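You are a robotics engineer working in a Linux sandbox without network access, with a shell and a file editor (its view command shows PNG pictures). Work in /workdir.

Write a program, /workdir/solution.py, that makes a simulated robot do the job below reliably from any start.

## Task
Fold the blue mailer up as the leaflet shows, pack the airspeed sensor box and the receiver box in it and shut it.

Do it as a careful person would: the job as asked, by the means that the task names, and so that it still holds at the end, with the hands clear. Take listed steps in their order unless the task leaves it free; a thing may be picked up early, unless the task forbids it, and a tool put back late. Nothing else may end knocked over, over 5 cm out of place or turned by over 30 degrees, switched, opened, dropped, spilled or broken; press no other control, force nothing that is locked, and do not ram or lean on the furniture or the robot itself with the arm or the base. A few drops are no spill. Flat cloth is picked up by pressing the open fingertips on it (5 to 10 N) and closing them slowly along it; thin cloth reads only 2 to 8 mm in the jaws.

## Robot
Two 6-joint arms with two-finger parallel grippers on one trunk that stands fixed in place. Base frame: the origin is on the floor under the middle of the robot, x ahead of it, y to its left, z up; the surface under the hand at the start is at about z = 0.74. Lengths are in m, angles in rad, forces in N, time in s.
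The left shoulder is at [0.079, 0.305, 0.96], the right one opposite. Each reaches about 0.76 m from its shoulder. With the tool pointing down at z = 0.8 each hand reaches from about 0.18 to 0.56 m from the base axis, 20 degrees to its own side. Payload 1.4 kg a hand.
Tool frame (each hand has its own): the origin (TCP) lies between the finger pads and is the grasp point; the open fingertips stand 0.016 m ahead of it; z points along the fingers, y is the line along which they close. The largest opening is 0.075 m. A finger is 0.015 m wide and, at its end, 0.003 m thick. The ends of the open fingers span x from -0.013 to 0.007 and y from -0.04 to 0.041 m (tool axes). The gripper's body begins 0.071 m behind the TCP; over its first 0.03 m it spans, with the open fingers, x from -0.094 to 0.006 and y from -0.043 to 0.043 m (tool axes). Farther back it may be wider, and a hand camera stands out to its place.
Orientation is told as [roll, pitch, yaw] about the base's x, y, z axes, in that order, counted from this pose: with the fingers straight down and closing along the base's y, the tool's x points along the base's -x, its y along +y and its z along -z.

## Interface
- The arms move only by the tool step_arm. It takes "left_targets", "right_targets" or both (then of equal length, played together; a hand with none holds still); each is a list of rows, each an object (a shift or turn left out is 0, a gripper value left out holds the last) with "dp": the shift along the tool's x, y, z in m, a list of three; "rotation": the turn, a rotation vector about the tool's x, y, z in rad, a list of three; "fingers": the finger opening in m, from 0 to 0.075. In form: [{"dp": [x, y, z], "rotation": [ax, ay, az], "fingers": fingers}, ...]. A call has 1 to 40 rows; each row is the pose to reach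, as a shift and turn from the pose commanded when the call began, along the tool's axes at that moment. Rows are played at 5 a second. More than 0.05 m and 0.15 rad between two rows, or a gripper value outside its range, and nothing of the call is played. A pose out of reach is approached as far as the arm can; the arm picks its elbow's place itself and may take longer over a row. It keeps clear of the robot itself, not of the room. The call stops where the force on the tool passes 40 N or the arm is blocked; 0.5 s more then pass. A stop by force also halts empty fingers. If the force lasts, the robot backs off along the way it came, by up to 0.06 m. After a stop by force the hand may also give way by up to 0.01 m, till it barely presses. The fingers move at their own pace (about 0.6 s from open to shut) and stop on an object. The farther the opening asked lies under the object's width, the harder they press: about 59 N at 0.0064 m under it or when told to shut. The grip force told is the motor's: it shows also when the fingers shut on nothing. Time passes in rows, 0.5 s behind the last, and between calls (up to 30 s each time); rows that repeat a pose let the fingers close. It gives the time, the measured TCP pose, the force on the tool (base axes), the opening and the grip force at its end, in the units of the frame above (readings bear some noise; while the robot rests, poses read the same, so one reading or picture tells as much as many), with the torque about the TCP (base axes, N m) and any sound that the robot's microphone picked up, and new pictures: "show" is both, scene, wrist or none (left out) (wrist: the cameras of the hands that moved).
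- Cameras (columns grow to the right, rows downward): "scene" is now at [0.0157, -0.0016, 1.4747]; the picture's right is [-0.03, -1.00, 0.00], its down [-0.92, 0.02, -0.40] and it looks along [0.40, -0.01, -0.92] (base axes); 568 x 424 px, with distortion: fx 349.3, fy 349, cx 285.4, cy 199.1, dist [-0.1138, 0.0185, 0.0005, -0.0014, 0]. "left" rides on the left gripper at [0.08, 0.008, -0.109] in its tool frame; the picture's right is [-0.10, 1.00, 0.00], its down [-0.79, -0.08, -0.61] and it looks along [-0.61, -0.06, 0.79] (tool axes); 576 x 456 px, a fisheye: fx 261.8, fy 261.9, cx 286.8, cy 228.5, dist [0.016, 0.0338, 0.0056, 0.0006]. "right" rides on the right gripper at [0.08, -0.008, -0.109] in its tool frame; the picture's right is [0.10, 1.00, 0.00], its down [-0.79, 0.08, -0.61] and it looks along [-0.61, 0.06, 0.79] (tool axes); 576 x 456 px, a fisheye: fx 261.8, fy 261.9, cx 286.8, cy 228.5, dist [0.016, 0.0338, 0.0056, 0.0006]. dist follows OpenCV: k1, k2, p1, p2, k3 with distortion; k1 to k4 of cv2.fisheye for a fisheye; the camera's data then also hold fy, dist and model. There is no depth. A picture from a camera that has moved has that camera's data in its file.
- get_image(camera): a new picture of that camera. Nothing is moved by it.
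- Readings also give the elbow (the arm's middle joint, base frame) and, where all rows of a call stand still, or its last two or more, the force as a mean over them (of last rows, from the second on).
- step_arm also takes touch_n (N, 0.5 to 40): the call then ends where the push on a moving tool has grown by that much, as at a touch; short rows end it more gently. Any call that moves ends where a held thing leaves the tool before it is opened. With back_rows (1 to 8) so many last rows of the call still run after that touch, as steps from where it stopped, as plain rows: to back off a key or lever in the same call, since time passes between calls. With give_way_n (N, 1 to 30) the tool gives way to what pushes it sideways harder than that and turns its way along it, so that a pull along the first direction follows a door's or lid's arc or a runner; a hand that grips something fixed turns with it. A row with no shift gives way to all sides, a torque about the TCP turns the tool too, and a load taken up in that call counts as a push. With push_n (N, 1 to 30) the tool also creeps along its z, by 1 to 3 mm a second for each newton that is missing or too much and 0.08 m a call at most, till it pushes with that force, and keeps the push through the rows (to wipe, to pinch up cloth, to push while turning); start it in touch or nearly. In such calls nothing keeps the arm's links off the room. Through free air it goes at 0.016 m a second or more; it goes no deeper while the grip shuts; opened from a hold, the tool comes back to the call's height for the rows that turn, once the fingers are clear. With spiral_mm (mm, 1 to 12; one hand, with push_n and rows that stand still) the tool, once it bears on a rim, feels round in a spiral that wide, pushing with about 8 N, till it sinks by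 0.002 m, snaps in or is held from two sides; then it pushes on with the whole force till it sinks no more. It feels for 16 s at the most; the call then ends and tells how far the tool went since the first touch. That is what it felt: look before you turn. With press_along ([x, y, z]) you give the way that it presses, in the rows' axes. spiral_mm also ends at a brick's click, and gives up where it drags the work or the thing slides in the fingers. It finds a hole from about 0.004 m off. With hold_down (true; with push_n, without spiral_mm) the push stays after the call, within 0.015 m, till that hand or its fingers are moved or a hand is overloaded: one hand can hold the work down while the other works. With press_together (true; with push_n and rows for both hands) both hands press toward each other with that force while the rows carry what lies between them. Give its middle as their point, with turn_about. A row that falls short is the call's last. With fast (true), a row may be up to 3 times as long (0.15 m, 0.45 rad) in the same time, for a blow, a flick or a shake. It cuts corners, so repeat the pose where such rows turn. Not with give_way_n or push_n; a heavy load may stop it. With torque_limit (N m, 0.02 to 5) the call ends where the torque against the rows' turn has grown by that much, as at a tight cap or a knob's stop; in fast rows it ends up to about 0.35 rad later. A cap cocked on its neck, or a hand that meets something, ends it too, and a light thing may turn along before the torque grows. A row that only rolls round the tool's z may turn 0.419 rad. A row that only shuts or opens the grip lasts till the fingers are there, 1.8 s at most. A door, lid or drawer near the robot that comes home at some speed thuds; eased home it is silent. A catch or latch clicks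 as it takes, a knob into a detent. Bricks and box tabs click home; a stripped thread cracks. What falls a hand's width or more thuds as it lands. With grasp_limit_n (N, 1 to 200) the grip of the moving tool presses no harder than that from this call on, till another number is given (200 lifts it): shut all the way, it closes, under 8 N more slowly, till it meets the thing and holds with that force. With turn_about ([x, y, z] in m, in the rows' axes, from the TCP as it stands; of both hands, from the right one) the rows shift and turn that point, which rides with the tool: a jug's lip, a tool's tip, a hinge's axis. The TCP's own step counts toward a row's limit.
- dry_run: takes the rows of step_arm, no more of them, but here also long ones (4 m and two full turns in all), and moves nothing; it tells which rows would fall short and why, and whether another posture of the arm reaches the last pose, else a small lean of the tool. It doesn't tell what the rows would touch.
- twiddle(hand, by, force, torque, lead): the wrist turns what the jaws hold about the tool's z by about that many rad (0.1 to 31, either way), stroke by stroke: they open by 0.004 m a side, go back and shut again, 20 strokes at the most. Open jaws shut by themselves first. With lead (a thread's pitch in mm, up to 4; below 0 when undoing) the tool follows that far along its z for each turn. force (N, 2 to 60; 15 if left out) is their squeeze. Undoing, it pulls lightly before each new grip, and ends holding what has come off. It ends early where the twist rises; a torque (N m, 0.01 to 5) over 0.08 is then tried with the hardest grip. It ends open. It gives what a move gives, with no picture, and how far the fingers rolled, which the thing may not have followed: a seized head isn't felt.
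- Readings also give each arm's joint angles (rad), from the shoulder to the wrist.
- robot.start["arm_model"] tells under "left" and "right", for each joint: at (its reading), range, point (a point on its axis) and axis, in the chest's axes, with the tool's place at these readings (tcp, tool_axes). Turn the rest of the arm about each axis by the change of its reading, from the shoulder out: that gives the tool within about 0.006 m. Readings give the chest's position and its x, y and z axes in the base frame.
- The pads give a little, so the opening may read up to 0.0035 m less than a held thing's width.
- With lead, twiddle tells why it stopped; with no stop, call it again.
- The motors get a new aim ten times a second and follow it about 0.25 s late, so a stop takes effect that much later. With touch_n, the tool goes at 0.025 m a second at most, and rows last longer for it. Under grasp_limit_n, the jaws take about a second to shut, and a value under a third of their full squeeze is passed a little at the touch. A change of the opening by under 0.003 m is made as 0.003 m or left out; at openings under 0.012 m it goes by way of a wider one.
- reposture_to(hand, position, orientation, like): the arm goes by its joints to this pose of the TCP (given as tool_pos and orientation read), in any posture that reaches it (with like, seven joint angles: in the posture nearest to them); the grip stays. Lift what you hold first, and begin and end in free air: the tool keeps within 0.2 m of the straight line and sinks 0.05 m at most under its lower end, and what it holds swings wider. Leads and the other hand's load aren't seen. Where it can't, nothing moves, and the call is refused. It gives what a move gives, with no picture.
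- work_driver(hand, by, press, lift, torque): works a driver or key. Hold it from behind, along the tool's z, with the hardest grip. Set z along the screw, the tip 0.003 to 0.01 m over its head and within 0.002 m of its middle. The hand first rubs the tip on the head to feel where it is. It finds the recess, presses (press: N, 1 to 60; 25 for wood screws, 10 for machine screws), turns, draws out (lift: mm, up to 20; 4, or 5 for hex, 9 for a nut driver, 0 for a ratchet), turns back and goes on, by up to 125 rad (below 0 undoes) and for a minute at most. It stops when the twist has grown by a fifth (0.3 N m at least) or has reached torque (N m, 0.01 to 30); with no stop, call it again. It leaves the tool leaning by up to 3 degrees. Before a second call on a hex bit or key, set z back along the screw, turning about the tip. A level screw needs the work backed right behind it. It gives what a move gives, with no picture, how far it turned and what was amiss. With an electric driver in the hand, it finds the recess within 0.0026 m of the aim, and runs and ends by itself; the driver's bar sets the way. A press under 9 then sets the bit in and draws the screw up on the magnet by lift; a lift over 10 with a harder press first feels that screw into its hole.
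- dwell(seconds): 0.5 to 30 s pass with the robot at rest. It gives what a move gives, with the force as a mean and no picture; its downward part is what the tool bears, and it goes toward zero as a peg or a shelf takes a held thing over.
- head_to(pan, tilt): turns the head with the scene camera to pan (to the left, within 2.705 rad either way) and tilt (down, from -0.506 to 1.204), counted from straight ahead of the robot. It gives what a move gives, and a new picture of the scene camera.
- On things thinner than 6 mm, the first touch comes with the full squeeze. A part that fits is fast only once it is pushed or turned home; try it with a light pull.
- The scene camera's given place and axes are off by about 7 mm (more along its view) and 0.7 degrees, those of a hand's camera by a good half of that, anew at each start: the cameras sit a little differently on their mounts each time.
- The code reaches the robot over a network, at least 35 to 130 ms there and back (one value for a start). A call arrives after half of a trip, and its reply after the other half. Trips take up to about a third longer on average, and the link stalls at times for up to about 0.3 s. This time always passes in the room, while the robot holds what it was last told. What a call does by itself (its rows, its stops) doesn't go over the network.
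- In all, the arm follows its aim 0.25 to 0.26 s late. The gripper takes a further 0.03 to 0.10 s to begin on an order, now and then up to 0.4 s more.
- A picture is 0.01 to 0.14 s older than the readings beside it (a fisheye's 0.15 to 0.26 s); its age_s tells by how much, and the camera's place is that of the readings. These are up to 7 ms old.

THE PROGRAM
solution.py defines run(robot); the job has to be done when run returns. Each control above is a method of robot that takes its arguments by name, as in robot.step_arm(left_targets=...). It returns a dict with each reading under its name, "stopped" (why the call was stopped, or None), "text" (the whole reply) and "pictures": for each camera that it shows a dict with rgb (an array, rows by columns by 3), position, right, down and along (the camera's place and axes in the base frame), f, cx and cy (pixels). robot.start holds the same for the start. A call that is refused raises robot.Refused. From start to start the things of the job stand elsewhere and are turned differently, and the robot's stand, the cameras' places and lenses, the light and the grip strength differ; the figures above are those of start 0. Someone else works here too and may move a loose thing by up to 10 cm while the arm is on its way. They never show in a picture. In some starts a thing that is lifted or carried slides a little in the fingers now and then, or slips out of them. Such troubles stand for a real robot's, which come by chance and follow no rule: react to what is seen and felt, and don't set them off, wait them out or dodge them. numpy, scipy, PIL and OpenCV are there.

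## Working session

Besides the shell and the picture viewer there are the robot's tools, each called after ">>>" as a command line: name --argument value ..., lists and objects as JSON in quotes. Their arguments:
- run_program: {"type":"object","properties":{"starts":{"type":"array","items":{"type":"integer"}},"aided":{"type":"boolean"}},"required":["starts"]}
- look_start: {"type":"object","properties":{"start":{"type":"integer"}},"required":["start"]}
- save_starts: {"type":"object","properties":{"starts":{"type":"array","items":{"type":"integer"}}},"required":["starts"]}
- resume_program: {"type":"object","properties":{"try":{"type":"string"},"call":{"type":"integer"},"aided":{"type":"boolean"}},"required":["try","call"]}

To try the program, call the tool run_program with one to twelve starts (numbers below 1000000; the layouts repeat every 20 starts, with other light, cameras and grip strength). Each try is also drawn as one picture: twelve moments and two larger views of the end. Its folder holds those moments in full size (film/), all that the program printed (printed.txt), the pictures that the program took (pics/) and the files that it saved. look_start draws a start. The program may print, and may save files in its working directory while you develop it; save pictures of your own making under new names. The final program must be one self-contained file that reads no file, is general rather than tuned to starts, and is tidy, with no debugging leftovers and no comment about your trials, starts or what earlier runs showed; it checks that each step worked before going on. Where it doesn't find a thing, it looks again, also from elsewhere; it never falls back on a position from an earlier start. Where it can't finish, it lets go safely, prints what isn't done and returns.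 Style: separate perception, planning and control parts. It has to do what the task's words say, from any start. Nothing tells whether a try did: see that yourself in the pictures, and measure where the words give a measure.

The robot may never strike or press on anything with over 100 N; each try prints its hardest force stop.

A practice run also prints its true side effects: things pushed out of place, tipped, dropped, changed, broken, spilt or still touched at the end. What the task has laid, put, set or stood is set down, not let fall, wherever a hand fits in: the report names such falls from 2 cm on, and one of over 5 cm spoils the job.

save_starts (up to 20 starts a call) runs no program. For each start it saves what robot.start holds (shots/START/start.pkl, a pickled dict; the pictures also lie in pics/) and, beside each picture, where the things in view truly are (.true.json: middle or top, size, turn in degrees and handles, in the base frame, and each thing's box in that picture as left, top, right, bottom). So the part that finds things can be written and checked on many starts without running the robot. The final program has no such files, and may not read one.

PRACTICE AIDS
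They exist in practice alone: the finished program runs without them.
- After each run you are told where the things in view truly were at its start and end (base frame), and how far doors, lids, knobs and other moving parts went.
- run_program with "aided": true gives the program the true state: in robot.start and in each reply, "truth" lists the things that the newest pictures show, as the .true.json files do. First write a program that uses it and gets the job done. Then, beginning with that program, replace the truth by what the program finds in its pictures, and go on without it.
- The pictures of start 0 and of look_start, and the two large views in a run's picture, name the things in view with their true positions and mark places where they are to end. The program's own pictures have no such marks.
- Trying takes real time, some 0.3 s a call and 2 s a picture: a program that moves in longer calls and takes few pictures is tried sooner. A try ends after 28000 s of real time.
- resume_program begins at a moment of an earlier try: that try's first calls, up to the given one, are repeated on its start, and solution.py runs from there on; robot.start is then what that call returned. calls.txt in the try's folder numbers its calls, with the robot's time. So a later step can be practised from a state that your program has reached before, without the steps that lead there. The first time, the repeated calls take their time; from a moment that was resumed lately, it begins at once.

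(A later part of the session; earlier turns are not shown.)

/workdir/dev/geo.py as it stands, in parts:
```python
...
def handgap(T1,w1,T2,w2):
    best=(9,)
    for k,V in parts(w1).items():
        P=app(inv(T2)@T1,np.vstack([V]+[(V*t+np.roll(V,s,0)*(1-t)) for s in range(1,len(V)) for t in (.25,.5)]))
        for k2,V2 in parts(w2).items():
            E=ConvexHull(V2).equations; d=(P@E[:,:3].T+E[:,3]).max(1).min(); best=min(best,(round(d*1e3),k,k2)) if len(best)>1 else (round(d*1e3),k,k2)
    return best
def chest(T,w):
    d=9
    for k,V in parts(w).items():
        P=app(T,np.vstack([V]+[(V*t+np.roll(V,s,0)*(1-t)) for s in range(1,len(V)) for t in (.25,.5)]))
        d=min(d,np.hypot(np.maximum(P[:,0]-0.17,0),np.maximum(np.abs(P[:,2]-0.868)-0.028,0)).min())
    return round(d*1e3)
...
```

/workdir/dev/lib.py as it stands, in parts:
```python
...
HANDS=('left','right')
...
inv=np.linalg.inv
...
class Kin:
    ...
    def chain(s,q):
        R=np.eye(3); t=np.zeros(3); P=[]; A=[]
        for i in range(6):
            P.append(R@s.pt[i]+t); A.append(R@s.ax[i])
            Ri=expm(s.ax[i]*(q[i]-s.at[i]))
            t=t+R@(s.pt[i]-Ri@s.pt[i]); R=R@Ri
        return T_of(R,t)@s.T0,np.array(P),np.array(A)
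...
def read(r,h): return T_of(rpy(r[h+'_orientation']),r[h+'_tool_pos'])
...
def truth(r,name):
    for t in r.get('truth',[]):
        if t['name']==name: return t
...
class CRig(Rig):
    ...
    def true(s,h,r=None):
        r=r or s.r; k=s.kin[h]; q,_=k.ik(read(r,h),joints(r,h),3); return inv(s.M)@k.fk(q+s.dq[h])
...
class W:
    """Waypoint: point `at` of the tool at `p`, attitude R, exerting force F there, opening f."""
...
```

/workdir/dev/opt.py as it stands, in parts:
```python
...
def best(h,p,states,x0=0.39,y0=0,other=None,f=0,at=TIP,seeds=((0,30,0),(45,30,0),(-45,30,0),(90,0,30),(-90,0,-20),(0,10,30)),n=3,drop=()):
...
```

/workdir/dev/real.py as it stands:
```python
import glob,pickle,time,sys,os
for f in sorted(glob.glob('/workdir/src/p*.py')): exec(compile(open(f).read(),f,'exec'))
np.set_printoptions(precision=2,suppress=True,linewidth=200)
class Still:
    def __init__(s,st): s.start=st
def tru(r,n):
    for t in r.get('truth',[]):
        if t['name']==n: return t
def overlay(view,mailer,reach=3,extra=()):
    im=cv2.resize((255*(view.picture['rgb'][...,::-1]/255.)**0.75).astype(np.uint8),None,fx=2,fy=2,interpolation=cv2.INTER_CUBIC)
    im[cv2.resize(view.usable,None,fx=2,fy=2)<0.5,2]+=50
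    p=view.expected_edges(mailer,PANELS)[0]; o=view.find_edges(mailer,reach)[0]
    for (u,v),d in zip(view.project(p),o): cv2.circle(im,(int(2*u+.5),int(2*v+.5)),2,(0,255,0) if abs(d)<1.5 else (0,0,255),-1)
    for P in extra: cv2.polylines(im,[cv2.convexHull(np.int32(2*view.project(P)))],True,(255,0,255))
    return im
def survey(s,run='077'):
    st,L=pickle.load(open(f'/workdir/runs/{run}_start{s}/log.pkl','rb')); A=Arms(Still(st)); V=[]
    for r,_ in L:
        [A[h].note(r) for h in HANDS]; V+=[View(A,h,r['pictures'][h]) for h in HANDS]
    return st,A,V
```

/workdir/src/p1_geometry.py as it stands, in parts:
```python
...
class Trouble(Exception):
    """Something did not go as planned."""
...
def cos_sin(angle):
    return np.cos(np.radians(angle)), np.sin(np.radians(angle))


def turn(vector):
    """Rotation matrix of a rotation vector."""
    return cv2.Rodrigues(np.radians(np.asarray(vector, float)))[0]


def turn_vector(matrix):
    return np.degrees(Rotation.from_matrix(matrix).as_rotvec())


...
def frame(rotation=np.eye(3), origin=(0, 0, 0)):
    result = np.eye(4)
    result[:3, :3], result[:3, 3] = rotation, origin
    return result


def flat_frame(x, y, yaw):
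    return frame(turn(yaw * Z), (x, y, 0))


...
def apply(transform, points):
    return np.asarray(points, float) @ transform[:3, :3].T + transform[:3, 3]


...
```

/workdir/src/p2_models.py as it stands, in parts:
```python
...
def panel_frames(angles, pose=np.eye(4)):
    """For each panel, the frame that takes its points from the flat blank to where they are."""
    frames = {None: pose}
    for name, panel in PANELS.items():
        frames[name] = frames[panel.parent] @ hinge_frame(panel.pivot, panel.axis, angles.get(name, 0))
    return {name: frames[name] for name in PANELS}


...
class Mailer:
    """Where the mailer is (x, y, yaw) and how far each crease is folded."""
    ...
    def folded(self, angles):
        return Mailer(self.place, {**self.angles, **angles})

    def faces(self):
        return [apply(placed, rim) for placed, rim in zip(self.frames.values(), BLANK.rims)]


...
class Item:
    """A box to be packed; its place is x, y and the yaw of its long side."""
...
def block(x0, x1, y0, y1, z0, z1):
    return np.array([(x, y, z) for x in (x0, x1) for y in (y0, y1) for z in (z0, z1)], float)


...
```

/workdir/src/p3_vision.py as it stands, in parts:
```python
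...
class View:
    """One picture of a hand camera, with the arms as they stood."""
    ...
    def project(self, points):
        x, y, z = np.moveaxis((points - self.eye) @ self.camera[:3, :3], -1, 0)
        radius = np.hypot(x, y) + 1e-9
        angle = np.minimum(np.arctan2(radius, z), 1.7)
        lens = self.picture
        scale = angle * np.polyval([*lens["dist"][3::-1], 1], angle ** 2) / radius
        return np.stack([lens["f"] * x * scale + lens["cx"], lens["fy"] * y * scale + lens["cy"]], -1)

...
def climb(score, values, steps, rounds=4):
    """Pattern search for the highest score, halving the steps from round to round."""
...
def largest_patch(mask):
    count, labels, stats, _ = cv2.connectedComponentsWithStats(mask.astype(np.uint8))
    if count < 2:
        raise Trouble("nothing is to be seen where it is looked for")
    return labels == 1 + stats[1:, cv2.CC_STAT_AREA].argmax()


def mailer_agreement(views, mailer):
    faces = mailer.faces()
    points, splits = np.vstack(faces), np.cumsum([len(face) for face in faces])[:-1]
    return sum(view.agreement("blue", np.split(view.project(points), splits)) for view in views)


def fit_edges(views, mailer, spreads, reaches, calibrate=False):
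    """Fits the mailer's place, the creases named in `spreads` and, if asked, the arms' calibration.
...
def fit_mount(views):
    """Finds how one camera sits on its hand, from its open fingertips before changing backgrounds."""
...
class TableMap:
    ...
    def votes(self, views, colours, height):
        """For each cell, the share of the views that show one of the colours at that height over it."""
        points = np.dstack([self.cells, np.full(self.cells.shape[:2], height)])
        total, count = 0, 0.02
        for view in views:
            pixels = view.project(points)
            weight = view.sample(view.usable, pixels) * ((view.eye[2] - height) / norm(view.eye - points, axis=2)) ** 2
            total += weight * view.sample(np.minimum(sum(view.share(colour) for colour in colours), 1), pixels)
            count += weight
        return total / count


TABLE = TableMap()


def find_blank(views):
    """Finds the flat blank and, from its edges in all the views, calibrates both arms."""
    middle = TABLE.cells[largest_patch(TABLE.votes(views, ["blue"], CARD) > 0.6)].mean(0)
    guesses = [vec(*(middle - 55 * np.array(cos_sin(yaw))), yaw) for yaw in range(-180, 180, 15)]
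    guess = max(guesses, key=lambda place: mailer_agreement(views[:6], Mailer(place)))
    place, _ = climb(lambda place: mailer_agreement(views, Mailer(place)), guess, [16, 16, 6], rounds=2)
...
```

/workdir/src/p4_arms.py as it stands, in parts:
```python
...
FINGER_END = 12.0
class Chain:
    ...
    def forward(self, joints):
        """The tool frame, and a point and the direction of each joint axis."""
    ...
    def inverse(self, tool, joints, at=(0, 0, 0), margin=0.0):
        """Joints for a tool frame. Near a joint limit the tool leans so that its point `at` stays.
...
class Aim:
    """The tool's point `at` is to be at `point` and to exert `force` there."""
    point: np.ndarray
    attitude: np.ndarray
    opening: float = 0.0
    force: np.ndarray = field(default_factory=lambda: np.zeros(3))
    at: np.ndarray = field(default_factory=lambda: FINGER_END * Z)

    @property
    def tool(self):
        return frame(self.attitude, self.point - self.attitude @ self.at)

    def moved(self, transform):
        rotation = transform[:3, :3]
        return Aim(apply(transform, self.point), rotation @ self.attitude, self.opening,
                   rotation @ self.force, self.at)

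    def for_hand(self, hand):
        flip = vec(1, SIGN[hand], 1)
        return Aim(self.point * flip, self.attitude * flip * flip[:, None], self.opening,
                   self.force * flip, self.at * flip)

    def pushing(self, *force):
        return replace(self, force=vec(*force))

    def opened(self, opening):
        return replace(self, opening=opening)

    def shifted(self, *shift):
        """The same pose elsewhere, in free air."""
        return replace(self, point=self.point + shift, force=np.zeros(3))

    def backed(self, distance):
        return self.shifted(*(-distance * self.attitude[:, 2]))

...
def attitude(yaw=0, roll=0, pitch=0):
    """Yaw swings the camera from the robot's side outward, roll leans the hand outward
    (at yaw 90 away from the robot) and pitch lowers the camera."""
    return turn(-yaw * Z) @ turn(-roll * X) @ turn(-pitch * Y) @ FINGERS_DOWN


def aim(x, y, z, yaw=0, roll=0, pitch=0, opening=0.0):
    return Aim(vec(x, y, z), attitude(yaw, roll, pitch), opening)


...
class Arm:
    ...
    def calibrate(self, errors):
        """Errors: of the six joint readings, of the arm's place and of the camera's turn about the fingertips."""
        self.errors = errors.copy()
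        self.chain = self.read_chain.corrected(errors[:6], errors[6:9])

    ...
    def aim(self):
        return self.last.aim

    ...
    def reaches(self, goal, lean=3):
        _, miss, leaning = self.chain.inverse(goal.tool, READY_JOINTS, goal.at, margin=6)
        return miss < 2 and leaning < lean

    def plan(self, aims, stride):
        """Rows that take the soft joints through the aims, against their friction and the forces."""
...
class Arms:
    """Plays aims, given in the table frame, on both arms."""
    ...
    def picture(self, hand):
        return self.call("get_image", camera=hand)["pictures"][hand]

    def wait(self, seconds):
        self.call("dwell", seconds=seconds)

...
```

View /workdir/tmp/a.png

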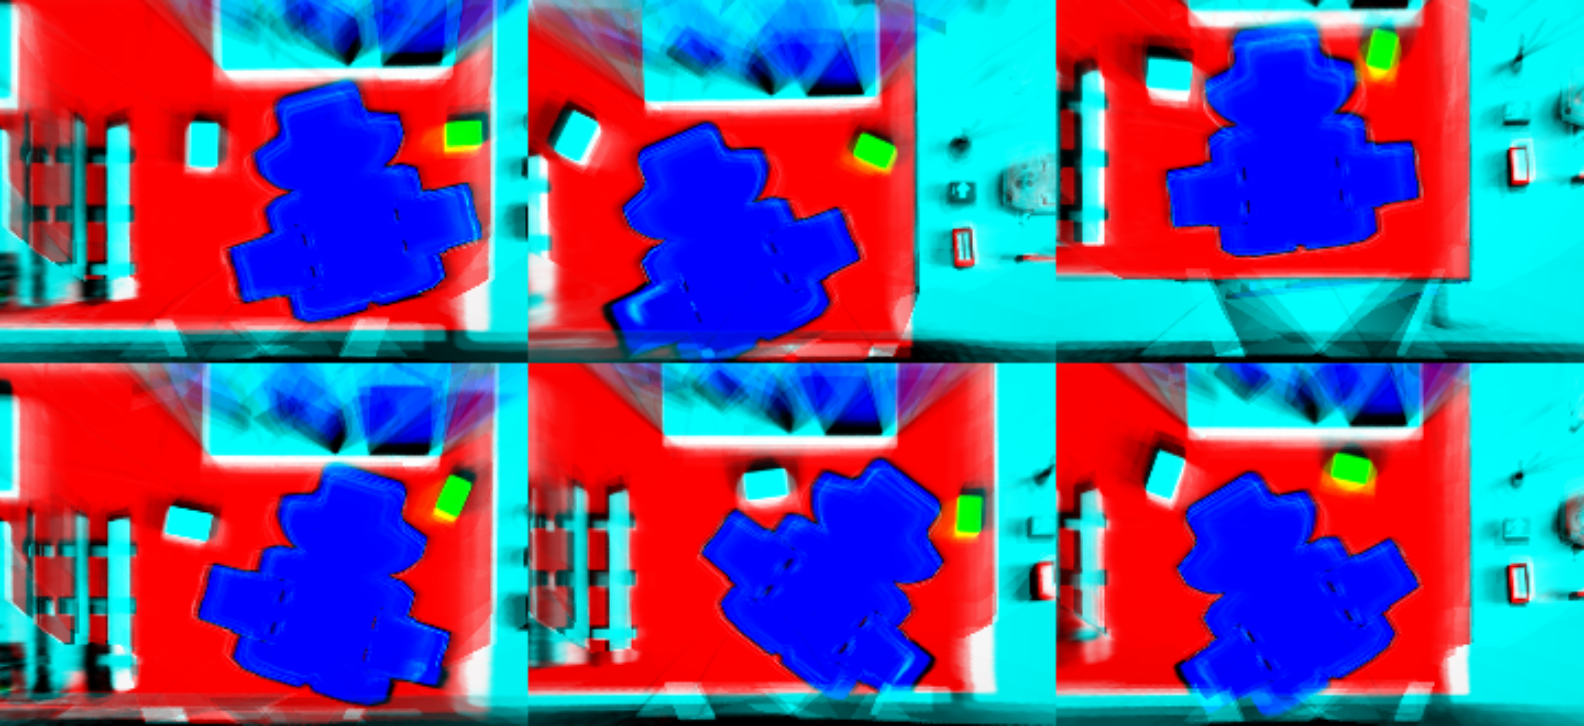

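```bash
cd /workdir; cat > tmp/t13.py <<'E'
exec(open('/workdir/dev/real.py').read())
import json
names=set()
for s in range(20):
    T={}
    for f in glob.glob(f'shots/{s}/pics/*.true.json'):
        d=json.load(open(f)); d=d if isinstance(d,list) else d.get('things',d.get('truth'))
        for t in d: T[t['name']]=t
    names|=set(T)
    st=pickle.load(open(f'shots/{s}/start.pkl','rb')); A=Arms(Still(st))
    sh=T.get('strip holder'); line=f"{s} holder {sh and sh['centre'][:2]} "
    for n in ('airspeed sensor box','receiver box'):
        t=T.get(n)
        if not t: line+=' | ?'; continue
        x,y=1000*np.array(t['centre'][:2]); h='left' if n[0]=='a' else 'right'; yaw=t['yaw']+(0 if t['size'][0]>t['size'][1] else 90); best=[]
        for pitch in (0,27):
          for k in (-180,0,180):
            yy=(-SIGN[h]*yaw+90)%180-90+k
            if not -100<yy<150: continue
            g=aim(x,SIGN[h]*y,3,yy,0,pitch).for_hand(h); q,miss,lean=A[h].chain.inverse(g.tool,READY_JOINTS,g.at,margin=6); best.append(f'{yy:.0f}/{pitch}:{lean:.0f}'+('!' if miss>2 else ''))
        line+=f" | {x:.0f},{y:.0f} {' '.join(best)}"
    print(line)
print([n for n in names if 'mailer' not in n]); print(T.get('strip holder'),T.get('receiver box'))
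E
python tmp/t13.py; grep -h -i -A3 leaflet runs/077_start0/*.txt | head
```

```text
0 holder [0.367, 0.33]  | 493,107 1/0:0 1/27:0 | 515,-366 -86/0:0 94/0:0 -86/27:0 94/27:0
1 holder [0.317, 0.38]  | 468,168 36/0:0 36/27:0 | 489,-219 60/0:0 60/27:0
2 holder None  | 509,387 27/0:0 27/27:0 | 483,-153 66/0:0 66/27:0
3 holder [0.367, 0.48]  | 511,203 -26/0:0 -26/27:0 | 500,-211 -60/0:0 120/0:0 -60/27:0 120/27:3
4 holder None  | 381,366 -99/0:0 81/0:0 -99/27:0 81/27:0 | 450,-150 39/0:0 39/27:0
5 holder None  | 463,262 -61/0:0 119/0:0 -61/27:0 119/27:8 | 350,-213 40/0:0 40/27:0
6 holder [0.417, 0.43]  | 612,164 -10/0:17 -10/27:0 | 599,-231 15/0:12 15/27:0
7 holder [0.467, 0.48]  | 621,273 -85/0:7 95/0:23! -85/27:6 95/27:13! | 667,-115 -13/0:31 -13/27:8
8 holder [0.317, 0.43]  | 512,215 -42/0:0 138/0:10 -42/27:0 138/27:19 | 420,-215 17/0:0 17/27:0
9 holder [0.367, 0.38]  | 467,218 48/0:0 48/27:0 | 572,-236 -75/0:0 105/0:0 -75/27:0 105/27:0
10 holder None  | 432,213 -91/0:0 89/0:0 -91/27:0 89/27:0 | 446,-272 -96/0:0 84/0:0 -96/27:0 84/27:0
11 holder [0.317, 0.33]  | 466,136 -79/0:0 101/0:0 -79/27:0 101/27:0 | 516,-346 -24/0:0 -24/27:0
12 holder [0.367, 0.38]  | 536,44 -97/0:8 83/0:7 -97/27:19! 83/27:0 | 479,-325 -4/0:0 -4/27:0
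13 holder [0.367, 0.38]  | 562,166 -17/0:5 -17/27:0 | 518,-350 -38/0:0 142/0:29 -38/27:0 142/27:37
14 holder [0.367, 0.48]  | 553,279 20/0:0 20/27:0 | 566,-58 78/0:12 78/27:0
15 holder [0.367, 0.48]  | 541,203 -77/0:0 103/0:0 -77/27:0 103/27:0 | 473,-257 -79/0:0 101/0:0 -79/27:0 101/27:0
16 holder None  | 540,311 29/0:0 29/27:0 | 476,-178 22/0:0 22/27:0
17 holder [0.367, 0.33]  | 479,151 -46/0:0 134/0:0 -46/27:0 134/27:8 | 523,-323 -65/0:0 115/0:1 -65/27:0 115/27:11
18 holder [0.467, 0.38]  | 616,204 25/0:16 25/27:0 | 595,-215 33/0:11 33/27:0
19 holder [0.367, 0.48]  | 513,283 54/0:0 54/27:0 | 457,-190 -2/0:0 -2/27:0
['strip holder', 'spruce stringer', 'carbon tube', 'satellite antenna', 'trailing edge strip', 'airspeed sensor box', 'battery pack', 'autopilot', 'antenna holder', 'peg strip', 'wing panel leaflet', 'clamp bar', 'receiver box', 'leading edge strip']
{'name': 'strip holder', 'centre': [0.367, 0.48, 0.75], 'size': [0.196, 0.22, 0.02], 'yaw': -90.0, 'tilt': 0, 'foot_top_z': [0.74, 0.76], 'box': [139, 89, 307, 242]} {'name': 'receiver box', 'centre': [0.457, -0.19, 0.749], 'size': [0.064, 0.042, 0.018], 'yaw': 178.0, 'tilt': 0, 'foot_top_z': [0.74, 0.758], 'box': [-16, 225, 11, 250]}
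```

```bash
cd /workdir; for r in 072 074 075; do echo "=== $r"; sed -n '4,40p' runs/${r}_start9/solution.py; done; cat runs/041_start9/printed.txt | cut -c1-150; cat runs/069_start9/printed.txt | cut -c1-170; sed -n '4,40p' runs/069_start9/solution.py
```

```text
=== 072
    g=Dev(robot,'071',158); h='right'; o='left'; k=('B','L','T','lW','rW','F'); a={'B':88.5,'L':-1}
    try:
        up(g,h,0.12); g.do(right=[P(h,-40,200,140,30,30,15)])
        g.do(left=[P(o,-40,120,130,60,10,15),P(o,-12,38,100,90,-8,12)]); g.sync()
        hold(g,o,-10,35,(90,-8,12),F=20); g.sync(); rp(g,o,'hold',k)
        w=wgw(h,a,0,12,gap=14,push=0)
        g.do(right=[P(h,10,190,130,10,60,5),W(w.p+[0,-0.05,0],w.R,at=w.at),w])
        g.do(right=[wgw(h,a,e,y) for e,y in WING[1:-1]+((161,-34),)]); rp(g,h,'161',k)
        g.wait(15); rp(g,h,'held',k)
        g.do(right=[wgw(h,a,135,-30,push=.5),wgw(h,a,105,-20,push=0.2),wgw(h,a,80,-10,push=0),P(h,-10,150,130,0,60,5),P(h,-30,230,170,0,40,5)]); rp(g,h,'off',k)
        up(g,o,0.1); g.do(left=[P(o,-40,120,170,60,0,25)],show='scene'); g.sync(); rp(g,o,'free',k)
        h='left'
        w=tkw(h,0,52,L=-1,y=48,f=0.04); 
        g.do(left=[P(h,0,170,260,90,0,45,f=0.04),W(w.p-0.06*w.R[:,2],w.R,at=w.at,f=0.04),w],show='both'); rp(g,h,'at',k)
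        g.do(left=[tkw(h,0,52,L=-1,y=48)],hold=4); rp(g,h,'pinch',k)
        for T,L in ((20,-3),(45,-5),(70,-8),(88,-9)):
            g.do(left=[down(tkw(h,T,52,L=L,y=48),4)]); rp(g,h,str(T),k)
        g.wait(10); rp(g,h,'held',k)
        g.do(left=[down(tkw(h,55,52,L=-2,y=48),1)]); rp(g,h,'back',k)
        g.do(left=[tkw(h,55,52,L=-2,y=48,f=0.04)],hold=3); w=g.w[h]
        g.do(left=[W(w.p-0.06*w.R[:,2],w.R,at=w.at,f=0.04)],show='both'); rp(g,h,'rest',k)
    finally: g.save()
=== 074
    g=Dev(robot,'073',179); h='left'; k=('B','L','T','lW','rW','F')
    try:
        g.sync(); w=tentw(h,1,49,roll=0,f=0.06,gap=8)
        g.do(left=[P(h,-40,90,270,90,-20,35,f=0.06),W(w.p+[0,0,0.04],w.R,at=w.at),w]); rp(g,h,'at',k)
        for L,T,ro in ((1,55,0),(3,72,4),(6,92,8),(10,108,12),(15,118,15)):
            g.do(left=[tentw(h,L,T,roll=ro,f=0.06,F=(0,0,-2.5))]); rp(g,h,str((L,T)),k)
        g.do(left=[tentw(h,15,122,F=(0,0,-2))],hold=4,grasp_limit_n=8,show='both'); rp(g,h,'pinch',k)
        for L in (30,45,57,64,69):
            g.do(left=[tentw(h,L,122,F=(0,0,-1.2))],show='both' if L in (57,69) else 'none'); rp(g,h,str(L),k)
        w=g.w[h]; g.do(left=[W(w.p,w.R,at=w.at,f=0.06)],hold=2); rp(g,h,'open',k)
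        g.do(left=[W(w.p-0.07*w.R[:,2],w.R,at=w.at)],show='both'); rp(g,h,'off',k)
    finally: g.save()
=== 075
    g=Dev(robot,'073',179); h='left'; k=('B','L','T','lW','rW','F')
    try:
        g.sync(); w=tentw(h,1,49,r=50,roll=0,f=0.06,gap=8)
        g.do(left=[P(h,-40,90,270,90,-20,35,f=0.06),W(w.p+[0,0,0.04],w.R,at=w.at),w],grasp_limit_n=200); rp(g,h,'at',k)
        ws=[tentw(h,L,T,r=50,roll=ro,f=f,F=(0,0,-F)) for L,T,ro,f,F in ((1,55,0,.06,0),(4,75,4,.06,1.5),(8,97,8,.06,2.5),(12,120,14,.056,2.5))]
        g.do(left=ws+[tentw(h,15,124,r=48,F=(0,0,-2.5))],hold=0,show='wrist'); rp(g,h,'pinch',k)
        g.do(left=[tentw(h,L,124,r=r,F=(0,0,-2)) for L,r in ((30,47),(45,46),(57,45))],hold=0,show='wrist'); rp(g,h,'57',k)
        g.do(left=[tentw(h,L,124,r=r,F=(0,0,-2)) for L,r in ((67,45),)],hold=0,show='wrist'); rp(g,h,'67',k)
        w=g.w[h]; g.do(left=[W(w.p,w.R,at=w.at,f=0.06)],hold=2); rp(g,h,'open',k)
        g.do(left=[W(w.p-0.07*w.R[:,2],w.R,at=w.at)],show='both'); rp(g,h,'off',k)
    finally: g.save()
drag [ 0.272 -0.025] 6.7
drag [ 0.272 -0.012] 0.1
drag [ 0.272 -0.004] -4.0
17 lift -5.7 0.4 err [-0.8 -3.1 -3.2] rW=33 box 0,0,0.0
18 off err [-0.  -3.  -2.2] rW=11 box 0,0,0.0
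21 held err [-0.3 -2.7 -2. ] rW=11 box 0,-0,-0.4
22 pre err [-0.4 -0.8  1.3] rW=11 box -0,-0,0.0
23 in err [ 5.2 -6.2  4. ] rW=13 box -0,-0,0.0
24 up err [ 1.2 -6.2 -2.5] B=1.6 L=0.5 rW=22 box 0,0,0.1
25 grip err [ 0.7 -0.1  1.2] B=1.0 L=0.4 rW=32 box 0,-0,0.2
0.0022 57.6
26 (22, 25) err [ 0.6 -1.2 -7.2] B=15 L=8.0 rW=25 box 0,-0,-0.1
27 (45, 20) err [ 1.  -0.5 -6.8] B=39 L=6.4 rW=21 box -0,-1,-0.1
28 (75, 15) err [ 1.8 -1.4 -3.5] B=69 L=6.0 rW=16 box -0,-1,-0.1
135 up w39.6 ft[-0.9, 0.6, 1.3] err [ 2.4 -1.3  6.3] B=88 F=89 lBE=98 lFE=100 lI=27 lO=84 lP=9.0 box 0,0,0.0
136 (88, 45, 16, 16) w43.2 ft[-3.2, 7.4, 6.9] err [ 0.9  2.3 -0.4] B=88 F=89 lBE=99 lFE=100 lI=40 lO=91 lP=19 box 0,0,0.0
137 (88, 78, 22, 18) w34.6 ft[-0.7, 1.6, 3.4] err [ 2.9  4.5 -1.8] B=88 F=89 lBE=99 lFE=100 lI=37 lO=91 lP=70 box 0,0,0.0
138 (88, 84, 45, 24) w32.4 ft[-0.2, -0.4, 1.6] err [ 3.2  4.6 -1. ] B=88 F=89 lBE=93 lFE=93 lI=33 lO=89 lP=96 box 0,-0,0.0
139 (88, 86, 66, 30) w23.0 ft[-0.6, -0.2, 2.8] err [3.6 3.5 3.9] B=88 F=89 lBE=90 lFE=90 lI=52 lO=89 lP=98 box 0,-0,0.0
140 5 w33.8 ft[-1.6, -2.4, 2.7] err [3.9 2.5 4.7] B=88 F=89 lBE=90 lFE=90 lI=62 lO=89 lP=98 box 0,-0,0.0
141 11 w34.2 ft[-0.4, -8.7, -0.6] err [7.7 4.7 5.7] B=88 F=89 lBE=89 lFE=89 lI=64 lO=89 lP=97 box 1,4,-1.3
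142 11 w34.2 ft[0.4, -7.9, 0.2] err [7.7 4.8 5.7] B=88 F=89 lBE=89 lFE=89 lI=64 lO=89 lP=97 box 1,4,-1.3
143 down w34.2 ft[0.3, -4.7, 5.2] err [4.2 0.6 1.8] B=88 F=89 lBE=89 lFE=89 lI=64 lO=89 lP=98 box 1,4,-1.3
144 off w33.8 ft[-0.7, -0.1, -0.2] err [-1.2  1.4 -2.5] B=88 F=89 lBE=89 lFE=89 lI=36 lO=50 lP=57 box 1,4,-1.3
146 press w0.0 ft[-0.3, -0.5, 0.8] err [-13.5   6.6 -17.3] B=88 F=89 L=-1.4 lBE=89 lFE=84 lI=36 lO=38 lP=56 rBE=90 rI=98 rO=90 rP=81 box 2,5,-1.3
    g=Dev(robot,'067',132); h='left'; o='right'
    try:
        s_raise(g,h); s_roll(g,h); s_click(g,h)
    finally: g.save()
```

```bash
cd /workdir; python - <<'E'
p='src/p3_vision.py'; s=open(p).read()
s=s.replace('''        return total / count

''','''        return total / count

    def cover(self, outlines, margin=0):
        """The cells under the convex hulls of some point sets, and up to a margin around them."""
        mask = np.zeros(self.cells.shape[:2], np.uint8)
        for outline in outlines:
            corners = (np.asarray(outline)[:, :2] - self.CORNER) / self.STEP
            cv2.fillConvexPoly(mask, cv2.convexHull(np.int32(16 * corners[:, ::-1])), 1, shift=4)
        return self.STEP * cv2.distanceTransform(1 - mask, cv2.DIST_L2, 5) <= margin

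''')
s=s.rstrip()+'''


def follow_mailer(views, mailer, ranges):
    """Finds the mailer again near its last place, with the named creases anywhere in their ranges."""
    place, _ = climb(lambda place: mailer_agreement(views, Mailer(place, mailer.angles)), mailer.place, [24, 24, 8], rounds=4)
    spreads = {name: (high - low) / 3 for name, (low, high) in ranges.items()}
    return fit_edges(views, Mailer(place, mailer.angles), spreads, (10, 6, 4, 3))[:2]


def find_item(views, item, within=np.inf):
    """The place of a box, looked for up to some distance from its last one."""
    votes = TABLE.votes(views, [item.colour], item.size[2]).astype(np.float32)
    grid = np.dstack(np.meshgrid(*[TABLE.STEP * np.arange(-16, 17)] * 2, indexing="ij"))
    near = np.isinf(within) or norm(TABLE.cells - item.place[:2], axis=2) < within
    matches = []
    for yaw in range(0, 180, 10):
        beyond = (np.abs(grid @ turn(yaw * Z)[:2, :2]) - item.size[:2] / 2).max(2)
        top, ring = beyond < 0, (beyond > 6) & (beyond < 18)
        match = cv2.filter2D(votes, -1, np.float32(top / top.sum() - ring / ring.sum())) * near
        matches.append((match.max(), *TABLE.cells.reshape(-1, 2)[match.argmax()], yaw))
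    quality, *guess = max(matches)
    if quality < 0.45:
        raise Trouble(f"the {item.name} is not to be seen")

    def agreement(place):
        corners = item.corners(place)
        return sum(view.agreement(item.colour, [cv2.convexHull(np.float32(view.project(corners)))]) for view in views)

    return climb(agreement, guess, [4, 4, 6])[0]


def find_clear_table(views, mailer, items):
    """The cells of the table that bear nothing, or just the mailer or a box."""
    bare = TABLE.votes(views, ["brown", "blue"], 0) > 0.5
    bare |= TABLE.cover(mailer.faces(), 6) | TABLE.cover([item.corners(item.place) for item in items], 22)
    return largest_patch(cv2.morphologyEx(bare.astype(np.uint8), cv2.MORPH_OPEN, np.ones((9, 9), np.uint8)))

'''
open(p,'w').write(s)
E
cat > src/p5_plans.py <<'E'

# ----------------------------------------------------------------------------------------
# Planning: the use of the table
# ----------------------------------------------------------------------------------------

GRASP_PITCH = 27.0
WORK_X, WING_YAW = 410.0, 5.0


def choose_places(clear):
    """Where the blank is to lie while its wing is picked up, and where it is to be folded."""
    x, y = TABLE.cells[:, 0, 0], TABLE.cells[0, :, 1]
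    lane = y[largest_patch(clear[(x > 340) & (x < 470)].mean(0, keepdims=True) > 0.75)[0]]
    middle = min(lane.max() - 300, max(lane.min() + 260, 0))
    depth = x[clear[:, np.abs(y - middle - 20) < 90].mean(1) > 0.8].max()
    return vec(np.clip(depth - 296, 250, 268), middle, WING_YAW), vec(WORK_X, middle, 0)


def drag_zone(start, goal):
    """The cells that the flat blank passes over."""
    return TABLE.cover([face for t in np.linspace(-0.05, 1.15, 13)
                        for face in Mailer(start + t * (goal - start)).faces()], 10)


def work_zone(flat, work):
    """The cells that the mailer and the hands low beside it need."""
    outlines = [apply(flat_frame(*place), block(*bounds, 0, 0)) for place, bounds in (
        (flat, (-130, 298, -148, 148)), (flat, (140, 255, 0, 215)), (flat, (-70, 70, -238, 238)),
        (work, (-150, 72, -238, 238)), (work, (-70, 72, -295, 295)))]
    return TABLE.cover(outlines)


def grasp(hand, place, height):
    """The aim, in the table frame, that takes a box across its long sides."""
    yaw = (-SIGN[hand] * place[2] + 88) % 180 - 88
    return aim(-3, 0, height, 0, 0, GRASP_PITCH).moved(flat_frame(*place[:2], -SIGN[hand] * yaw))


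def choose_hand(arms, place, lean=12):
    """The nearer of the hands that can take a box there, or None."""
    hands = HANDS if place[1] > 0 else HANDS[::-1]
    return next((hand for hand in hands if arms[hand].reaches(grasp(hand, place, 3), lean)), None)


def choose_spot(arms, item, clear, zone):
    """The nearest place on the clear table and out of the zone that a box can be set down at."""
    hand, spots = choose_hand(arms, item.place), []
    for yaw in (0, -90 * SIGN.get(hand, 0)):
        def fitting(cells, margins):
            size = np.int32((item.size[:2] + margins) / TABLE.STEP) | 1
            return cv2.erode(cells.astype(np.uint8), np.ones(size[::-1] if yaw else size, np.uint8)) > 0

        spots += [(norm(cell - item.place[:2]) + abs(yaw) / 3, *cell, yaw)
                  for cell in TABLE.cells[fitting(clear, (24, 36)) & fitting(~zone, (6, 6))]]
    for _, *spot in sorted(spots)[::5]:
        if hand and spot[0] > 230 and arms[hand].reaches(grasp(hand, spot, 3)):
            return np.array(spot)
    return None


# ----------------------------------------------------------------------------------------
# Planning: motions of the left hand in the mailer frame
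# ----------------------------------------------------------------------------------------

SURVEY = [aim(*pose, opening=75) for pose in (
    (330, 170, 220, 0, 10, 15), (400, 190, 200, 45, 0, 25), (430, 150, 160, 90, 0, 25),
    (350, 115, 110, 90, -20, 30), (380, 130, 90, 20, 30, 10), (430, 140, 100, 10, 55, 10),
    (370, 130, 80, -15, 55, 10), (390, 110, 100, 0, 0, 27), (430, 220, 130, 0, 15, 0),
    (300, 230, 170, 20, 20, 25))]
LOOKOUT = aim(-70, 165, 140, 45, 10, 25, opening=75)

# Where one hand presses the mailer down while the other works.
HOLD_LID = aim(170, 50, CARD, 90, -12, 25).pushing(0, 0, -18)
HOLD_FLAT_FLOOR = aim(0, 50, CARD, 90, -8, 33).pushing(0, 0, -14)
HOLD_FRONT_WALL = aim(-84, 45, CARD, 90, -14, 25).pushing(0, 0, -14)
HOLD_SIDE_FLAP = aim(0, 185, CARD, 0, 15, 0).pushing(0, 0, -14)
HOLD_FLOOR_BACK = aim(18, 55, CARD, 90, -10, 35).pushing(0, 0, -22)
HOLD_FLOOR = aim(5, 42, CARD, 90, -10, 22).pushing(0, 0, -22)
HOLD_FLOOR_FRONT = aim(-10, 35, CARD, 90, -8, 12).pushing(0, 0, -20)


def crease_force(angle, length, lever):
    """The push on a panel that holds its crease at that angle."""
    return 0.75 * length * np.radians(min(angle, 11 + 0.445 * (angle - 11))) / lever


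def on_panel(name, angles, point, push, lean, at, opening=0.0):
    """An aim at a point of the flat blank, folded by the angles, pushing the way that its panel folds."""
    placed = panel_frames(angles)[name]
    return Aim(apply(placed, point), attitude(*lean), opening, push * placed[:3, 2], vec(*at))


def dragging(pose, change, x, y, lean):
    """Aims that press the fingertip on the mailer and shift it by a change of its place."""
    start = aim(x, y, CARD, *lean)
    count = 1 + int(max(abs(change[2]) / 10, norm(change[:2]) / 25))
    points = [apply(flat_frame(*(t * change)), start.point) for t in np.linspace(0, 1, count + 1)]
    way = (points[-1] - points[0]) / (norm(points[-1] - points[0]) + 1)
    return [Aim(point, pose[:3, :3].T @ start.attitude, force=4.8 * way - 6 * Z) for point in points]


@dataclass
class Pry:
    """Lifts a flat flap by its cut edge: the outer finger pushes it towards its crease and up."""
    x: float
    edge: float
    length: float
    top: float
    push: float
    opening: float
    last_roll: float

    def at(self, out, height, inward=0, up=0):
        roll = np.interp(-out, [4, 30], [5, self.last_roll])
        return Aim(vec(self.x, self.edge + out, height), attitude(0, roll, 0), self.opening,
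                   vec(0, -inward, up), vec(0, self.opening / 2, FINGER_END))

    def hover(self):
        return self.at(12, 30)

    def touch(self):
        return [self.at(*values) for values in (
            (12, 12), (9, 4), (8, 0, 0, -2), (8, 0, 0, -3), (0, 0, 4, -3), (0, 0, 6, -4),
            (0, 0, self.push, -4), (0, 0, self.push, -4))]

    def lift(self, out, height):
        """From where the finger has met the edge."""
        path = []
        for angle in np.linspace(0, self.top, 2 + int(np.radians(self.top) * self.length / 9))[1:]:
            cos, sin = cos_sin(angle)
            end = out + self.length * (cos - 1), height + self.length * sin
            path.append(self.at(*end, self.push * cos, 1.7 - 0.6 * self.push * sin))
        return path + [self.at(end[0] + 4, end[1]), self.at(16, end[1]), self.at(16, end[1] + 25)]


PRY_WING = Pry(x=186, edge=WING_END, length=54, top=38, push=8, opening=75, last_roll=5)
PRY_SIDE = Pry(x=-6, edge=INNER_END, length=62, top=62, push=10, opening=50, last_roll=24)


def on_wing(back, wing, y=109, z=CARD / 2, roll=90, opening=0.0, finger=0.0):
    """The jaws about the lid's wing; `finger` is the tool's y that is placed."""
    jaws = replace(aim(188, y, z, 18, roll, 0, opening), at=vec(0, finger, FINGER_END))
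    return jaws.moved(panel_frames({"back": back, "left wing": wing})["left wing"])


def scooping_wing(y, z, down=0):
    return replace(on_wing(0, 42, opening=24, finger=12), point=vec(188, y, z)).pushing(0, 0, -down)


def carrying_wing(back, wing, push=1.0):
    """The back wall is turned by way of the pinched wing and the lid."""
    tool = on_wing(back, wing).tool
    top = on_panel("back", {"back": back}, (LID_X, 100, CARD / 2), push * crease_force(back, 180, 63), (), Z)
    return replace(top, attitude=tool[:3, :3], at=apply(inv(tool), top.point))


def tilting(front, back, wing):
    """The same with the front wall held on the table, so that the floor rises about it."""
    return carrying_wing(back, wing, 0).moved(inv(panel_frames({"front": front})["front"]))


def at_front_edge(front, depth, gap=0):
    """Shut fingers against the front wall's edge, their end some depth under it."""
    force = 0 if gap else crease_force(front, 180, 63)
    edge = on_panel("front", {"front": front}, (-WALL_X - WALL_HEIGHT, 40, 0), force, (90, -22, 30), (3, 0, FINGER_END))
    return replace(edge, point=edge.point - (gap + 1, 0, depth), force=edge.force + (0 if gap else X))


def on_front_wall(front, push=1.0, pitch=42):
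    return on_panel("front", {"front": front}, (-WALL_X - 50, 42, -2), push * crease_force(front, 180, 50),
                    (90, -22, pitch), (3, 0, FINGER_END))


def sweeping_side(angle, way):
    """The side of the fingertip that meets a panel that is swept over, by the panel's angle."""
    return -2.5 + way * np.interp(angle, [50, 120], [5.5, -5.5]), 0, FINGER_END


def on_ear(wall, wall_angle, ear, yaw, height, push=1.0, gap=0, roll=62):
    way = 1 if wall == "back" else -1
    return on_panel(f"left {wall} ear", {wall: wall_angle, f"left {wall} ear": ear},
                    (way * (WALL_X + height), EAR_Y + 43, -gap), push * crease_force(ear, 57, 43),
                    (yaw, roll, 5), sweeping_side(ear, way))


def folding_ear(wall, wall_angle):
    """Aims beside the flat ear, then round to well past square, and back out."""
    yaws = (12, 12, 5, -5, -15, -24, -28, -30) if wall == "back" else (-15, -15, -15, -12, -10, -8, -5, -3)
    fold = [on_ear(wall, np.interp(ear, [0, 90], [wall_angle, 84]), ear, yaw, height, 2.5 if ear > 140 else 1, 0 if ear else 12)
            for ear, yaw, height in zip((0, 15, 40, 65, 90, 112, 130, 146), yaws, (32, 32, 30, 26, 22, 18, 16, 16))]
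    yaw = -25 if wall == "back" else -8
    leave = [on_ear(wall, 84, 122, yaw, 14, roll=60), on_ear(wall, 84, 100, yaw, 12, 0.5, roll=58),
             aim(0, 125, 18, yaw, 58, 5), aim(0, 170, 40, yaw, 58, 5)]
    return [fold[0].shifted(0, 35, 5)] + fold, leave


def straightening(wall):
    """Aims that push a leaning wall past upright, from its end."""
    way, yaw = (1, 12) if wall == "back" else (-1, -18)
    before, pushed, after = (
        on_panel(wall, {wall: angle}, (way * (WALL_X + 34), 82, -gap), push, (yaw, 66, 5), sweeping_side(0, way))
        for angle, gap, push in ((76, 12, 0), (97, 0, 1), (80, 8, 0)))
    return [before.shifted(0, 75, 0), before, pushed, after, after.shifted(0, 75, 0)]


def side_angles(outer, top, inner):
    return {"left outer": outer, "left top": top, "left inner": inner}


def scooping_side(y, z, down=0):
    return Aim(vec(0, y, z), attitude(0, 52, 15), 0, -down * Z, vec(3, 2, FINGER_END))


def raising_side():
    """The inner finger lifts the side flap by the back of its inner wall, opening as it goes."""
    return [on_panel("left inner", side_angles(outer, top, inner), (np.interp(outer, [20, 80], [0, -9]), INNER_Y + lever, -1),
                     1, (0, roll, pitch), (2, -opening / 2 - 1, FINGER_END), opening)
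            for outer, top, inner, roll, pitch, opening, lever in (
                (20, 9, 12, 52, 15, 0, 40), (42, 9, 14, 56, 24, 0, 32),
                (64, 9, 14, 58, 28, 20, 24), (84, 12, 14, 58, 28, 40, 18))]


def rolling_side():
    """The inner finger rolls the inner wall over while the outer one backs the outer wall."""
    path = []
    for top, inner, lever in ((45, 16, 16), (78, 22, 18), (84, 45, 24), (86, 66, 30)):
        angles = side_angles(88, top, inner)
        finger = on_panel("left inner", angles, (-9, INNER_Y + lever, -0.5), 75 / lever, (), Z)
        backing = (0, SIDE_Y + np.interp(inner, [20, 66], [40, 32]), 0)
        _, out, up = on_panel("left outer", angles, backing, 0, (), Z).point - finger.point
        opening = np.hypot(out, up)
        path.append(replace(finger, attitude=attitude(0, np.degrees(np.arctan2(-up, out)), 27),
                            opening=opening, at=vec(2, -opening / 2, FINGER_END)))
    return path


def astride_side(z, opening, y=90, down=0):
    return Aim(vec(-9, y, z), attitude(0, 0, 27), opening, -down * Z, vec(2, 0, FINGER_END))


def over_side(z, down=0):
    return Aim(vec(-10, 87, z), attitude(0, 0, 18), 0, -down * Z, vec(2, 0, FINGER_END))


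def behind_wing(wing, yaw, push=1.0, gap=0, roll=65):
    return on_panel("left wing", {"back": 88.5, "lid": -1, "left wing": wing}, (184, WING_Y + 42, -gap),
                    push * 75 / 42, (yaw, roll, 5), sweeping_side(wing, 1))


def folding_wing(most):
    """Aims behind the standing lid's wing, then round to well past square, and back out."""
    start = behind_wing(0, 12, 0, gap=14, roll=62)
    fold = [behind_wing(wing, yaw) for wing, yaw in (
        (20, 12), (45, 5), (70, -5), (92, -15), (115, -24), (135, -30), (152, -33), (most, -34))]
    leave = [behind_wing(*values) for values in ((135, -30, 0.5), (105, -20, 0.2), (80, -10, 0))]
    return [aim(10, 170, 140, 10, 55, 5), start.shifted(0, 28, 15), start] + fold, leave + [aim(-10, 150, 130, 0, 60, 5)]


def on_tuck(tuck, lid, opening=0.0, down=0):
    """The jaws about the tuck flap, from above its corner."""
    placed = panel_frames({"back": 89, "lid": lid, "tuck": tuck})["tuck"]
    return Aim(apply(placed, (TUCK_X + 42, 48, CARD / 2)), placed[:3, :3] @ turn(90 * Y) @ attitude(90, 0, 52),
               opening, -down * Z, 4 * Z)


def astride_lid(lid, tuck, lever, down, roll=None, opening=None, gap=0):
    """The near fingertip on the tuck flap; the far one as far from their crease on the lid, unless told."""
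    frames = panel_frames({"back": 89.3, "lid": lid, "tuck": tuck})
    near = apply(frames["tuck"], (TUCK_X + lever, 10, -gap))
    ahead, _, up = apply(frames["lid"], (TUCK_X - lever, 10, -gap)) - near
    if roll is None:
        roll, opening = np.degrees(np.arctan2(-up, ahead)), np.hypot(ahead, up)
    return Aim(near, attitude(90, roll, 32), opening, -down * Z, vec(2, -opening / 2, FINGER_END))


def on_lid(lid, roll, opening, down=0, gap=0):
    """The far fingertip on the lid."""
    point = apply(panel_frames({"back": 89.3, "lid": lid})["lid"], (TUCK_X - 45, 10, -gap))
    return Aim(point, attitude(90, roll, 32), opening, -down * Z, vec(2, opening / 2, FINGER_END))


def shutting():
    """One quick move: the tuck flap is bent under, led in behind the front wall and the lid pressed home."""
    bend = [astride_lid(lid, tuck, 50, down, roll, opening) for lid, tuck, down, roll, opening in (
        (1, 55, 0, 0, 60), (4, 75, 1.5, 4, 60), (8, 97, 2.5, 8, 60), (12, 120, 2.5, 14, 56))]
    lead = [astride_lid(lid, 124, lever, down) for lid, lever, down in (
        (15, 48, 2.5), (30, 47, 2), (45, 46, 2), (57, 45, 2), (65, 45, 2))]
    press = [on_lid(*values) for values in (
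        (67, -25, 46, 2), (70, -10, 52, 2), (78, 5, 52, 2), (88, 10, 40, 3), (90, 10, 40, 6))]
    return bend + lead + press

E
cat > src/p6_job.py <<'E'

# ----------------------------------------------------------------------------------------
# The job
# ----------------------------------------------------------------------------------------

def named(hand, **angles):
    """Angles or ranges by crease, with the side panels taken on that hand's side."""
    return {name if name in PANELS else f"{hand} {name.replace('_', ' ')}": value for name, value in angles.items()}


class Job:
    """Carries out the plans, looking before and after each."""

    def __init__(self, robot):
        self.arms = Arms(robot)
        self.items = [Item("airspeed sensor box", "white", vec(76, 48, 19)), Item("receiver box", "yellow", vec(64, 42, 18))]
        self.mailer = self.clear = self.flat_place = self.work_place = None
        self.doubts = {}        # creases that may have moved since the last look, and their ranges

    # Moving and looking

    def placed(self, hand, aims):
        return [each.for_hand(hand).moved(self.mailer.pose) for each in aims]

    def move(self, hand, *aims, **options):
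        """Plays aims that were planned in the mailer frame."""
        self.arms.play({hand: self.placed(hand, aims)}, **options)

    def lift(self, hand, height):
        here = self.arms[hand].aim
        self.arms.play({hand: [here.shifted(0, 0, 0), here.shifted(0, 0, height)]}, stride=25, rest=0)

    def withdraw(self, *hands):
        """From free air to the places that the mailer is looked at from."""
        x, y, yaw = self.mailer.place
        stand = flat_frame(np.clip(x, 390, 450), y, np.clip(yaw, -10, 10))
        self.arms.play({hand: [LOOKOUT.for_hand(hand).moved(stand)] for hand in hands}, rest=3)

    def views(self, hands=HANDS):
        return [View(self.arms, hand, self.arms.picture(hand)) for hand in hands]

    def expect(self, hand, **changes):
        """Notes where creases should now stand: the likeliest angle, the least and the most."""
        changes = named(hand, **changes)
        self.mailer = self.mailer.folded({name: angles[0] for name, angles in changes.items()})
        self.doubts.update({name: angles[1:] for name, angles in changes.items()})

    def look(self, hands=HANDS):
        """Updates the mailer and returns how far it is from where it was."""
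        before = self.mailer.place
        self.mailer, _ = follow_mailer(self.views(hands), self.mailer, self.doubts)
        self.doubts = {}
        return norm((self.mailer.place - before) * [1, 1, 2])

    def hover(self, paths):
        """Brings the hands over their work and makes sure that the mailer is still there."""
        for _ in range(3):
            self.arms.play({hand: self.placed(hand, aims) for hand, aims in paths.items()}, rest=3)
            if self.look(list(paths)) < 8:
                return
            paths = {hand: aims[-1:] for hand, aims in paths.items()}
        raise Trouble("the mailer does not keep its place")

    def hold(self, hand, press):
        over = press.shifted(0, 0, 60 if self.mailer["front"] < 20 else 100)
        self.hover({hand: [over.shifted(-45, 0, 10)] * (self.mailer["left wing"] + self.mailer["right wing"] > 60) + [over]})
        self.move(hand, press.shifted(0, 0, 25), rest=0)
        self.move(hand, press.shifted(0, 0, 6), press.shifted(0, 0, 0), press, stride=15, rest=2)

    def let_go(self, hand):
        self.lift(hand, 105)
        if self.mailer["left wing"] + self.mailer["right wing"] > 60:
            self.arms.play({hand: [self.arms[hand].aim.shifted(-45, 0, 5)]}, rest=0)

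    # Getting ready

    def survey(self):
        views = []
        for pose in SURVEY:
            self.arms.play({hand: [pose.for_hand(hand)] for hand in HANDS}, rest=3)
            views += self.views()
        for hand in HANDS:
            fit_mount([view for view in views if view.arm is self.arms[hand]])
        self.mailer, _ = find_blank(views)
        for arm in self.arms.arm.values():
            arm.restate()
        for item in self.items:
            item.place = find_item(views, item)
        self.clear = find_clear_table(views, self.mailer, self.items)
        self.flat_place, self.work_place = choose_places(self.clear)

    def pick(self, item):
        """Takes a box and returns the hand that holds it."""
        hand = choose_hand(self.arms, item.place)
        if not hand:
            raise Trouble(f"the {item.name} is out of reach")
        for _ in range(3):
            self.arms.play({hand: [grasp(hand, item.place, 75).opened(75)]}, rest=3)
            before, item.place = item.place, find_item(self.views([hand]), item, within=140)
            if norm(item.place[:2] - before[:2]) < 15:
                break
        jaws = grasp(hand, item.place, 3).opened(item.size[1] + 20)
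        self.arms.play({hand: [jaws.shifted(0, 0, 28), jaws]}, stride=20, rest=2)
        self.arms.play({hand: [jaws.opened(0)]}, rest=4, grasp_limit_n=10)
        if abs(self.arms[hand].opening - item.size[1]) > 6:
            raise Trouble(f"the {item.name} is not in the jaws")
        return hand

    def set_down(self, hand, item, place, floor, height, clearance):
        jaws = grasp(hand, place, floor + 3)
        self.arms.play({hand: [self.arms[hand].aim.shifted(0, 0, height), jaws.shifted(0, 0, height)]},
                       stride=22, holding=True)
        self.arms.play({hand: [jaws.shifted(0, 0, 6), jaws.pushing(0, 0, -1)]}, stride=15, rest=2, holding=True)
        item.place = np.array(place)
        self.arms.play({hand: [jaws.opened(item.size[1] + clearance)]}, rest=2, grasp_limit_n=200)
        self.lift(hand, 100)

    def make_room(self, zone, later_zone):
        """Sets boxes that lie in a zone aside, if possible out of the later zone too."""
        for item, other in zip(self.items, self.items[::-1]):
            if (TABLE.cover([item.corners(item.place)]) & zone).any():
                clear = self.clear & ~TABLE.cover([other.corners(other.place), *self.mailer.faces()], 4)
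                spot = choose_spot(self.arms, item, clear, zone | later_zone)
                spot = choose_spot(self.arms, item, clear, zone) if spot is None else spot
                if spot is not None:
                    hand = self.pick(item)
                    self.set_down(hand, item, spot, 0, 24, 20)
                    self.withdraw(hand)

    def drag(self, goal):
        """Slides the flat blank to a place with a fingertip of each hand."""
        for _ in range(7):
            pose = self.mailer.pose
            change = np.r_[apply(inv(pose), [*goal[:2], 0])[:2], goal[2] - self.mailer.place[2]]
            if norm(change[:2]) < 10 and abs(change[2]) < 2.5:
                return
            lean = 0, 12, np.interp(self.mailer.place[0], [205, 500], [0, 25])
            paths = {}
            for hand in HANDS:
                flip = vec(1, SIGN[hand], SIGN[hand])
                paths[hand] = dragging(flat_frame(*(self.mailer.place * flip)), 1.4 * change * flip, 95, 75, lean)
            hovers = {hand: [path[0].shifted(0, 0, 50)] for hand, path in paths.items()}
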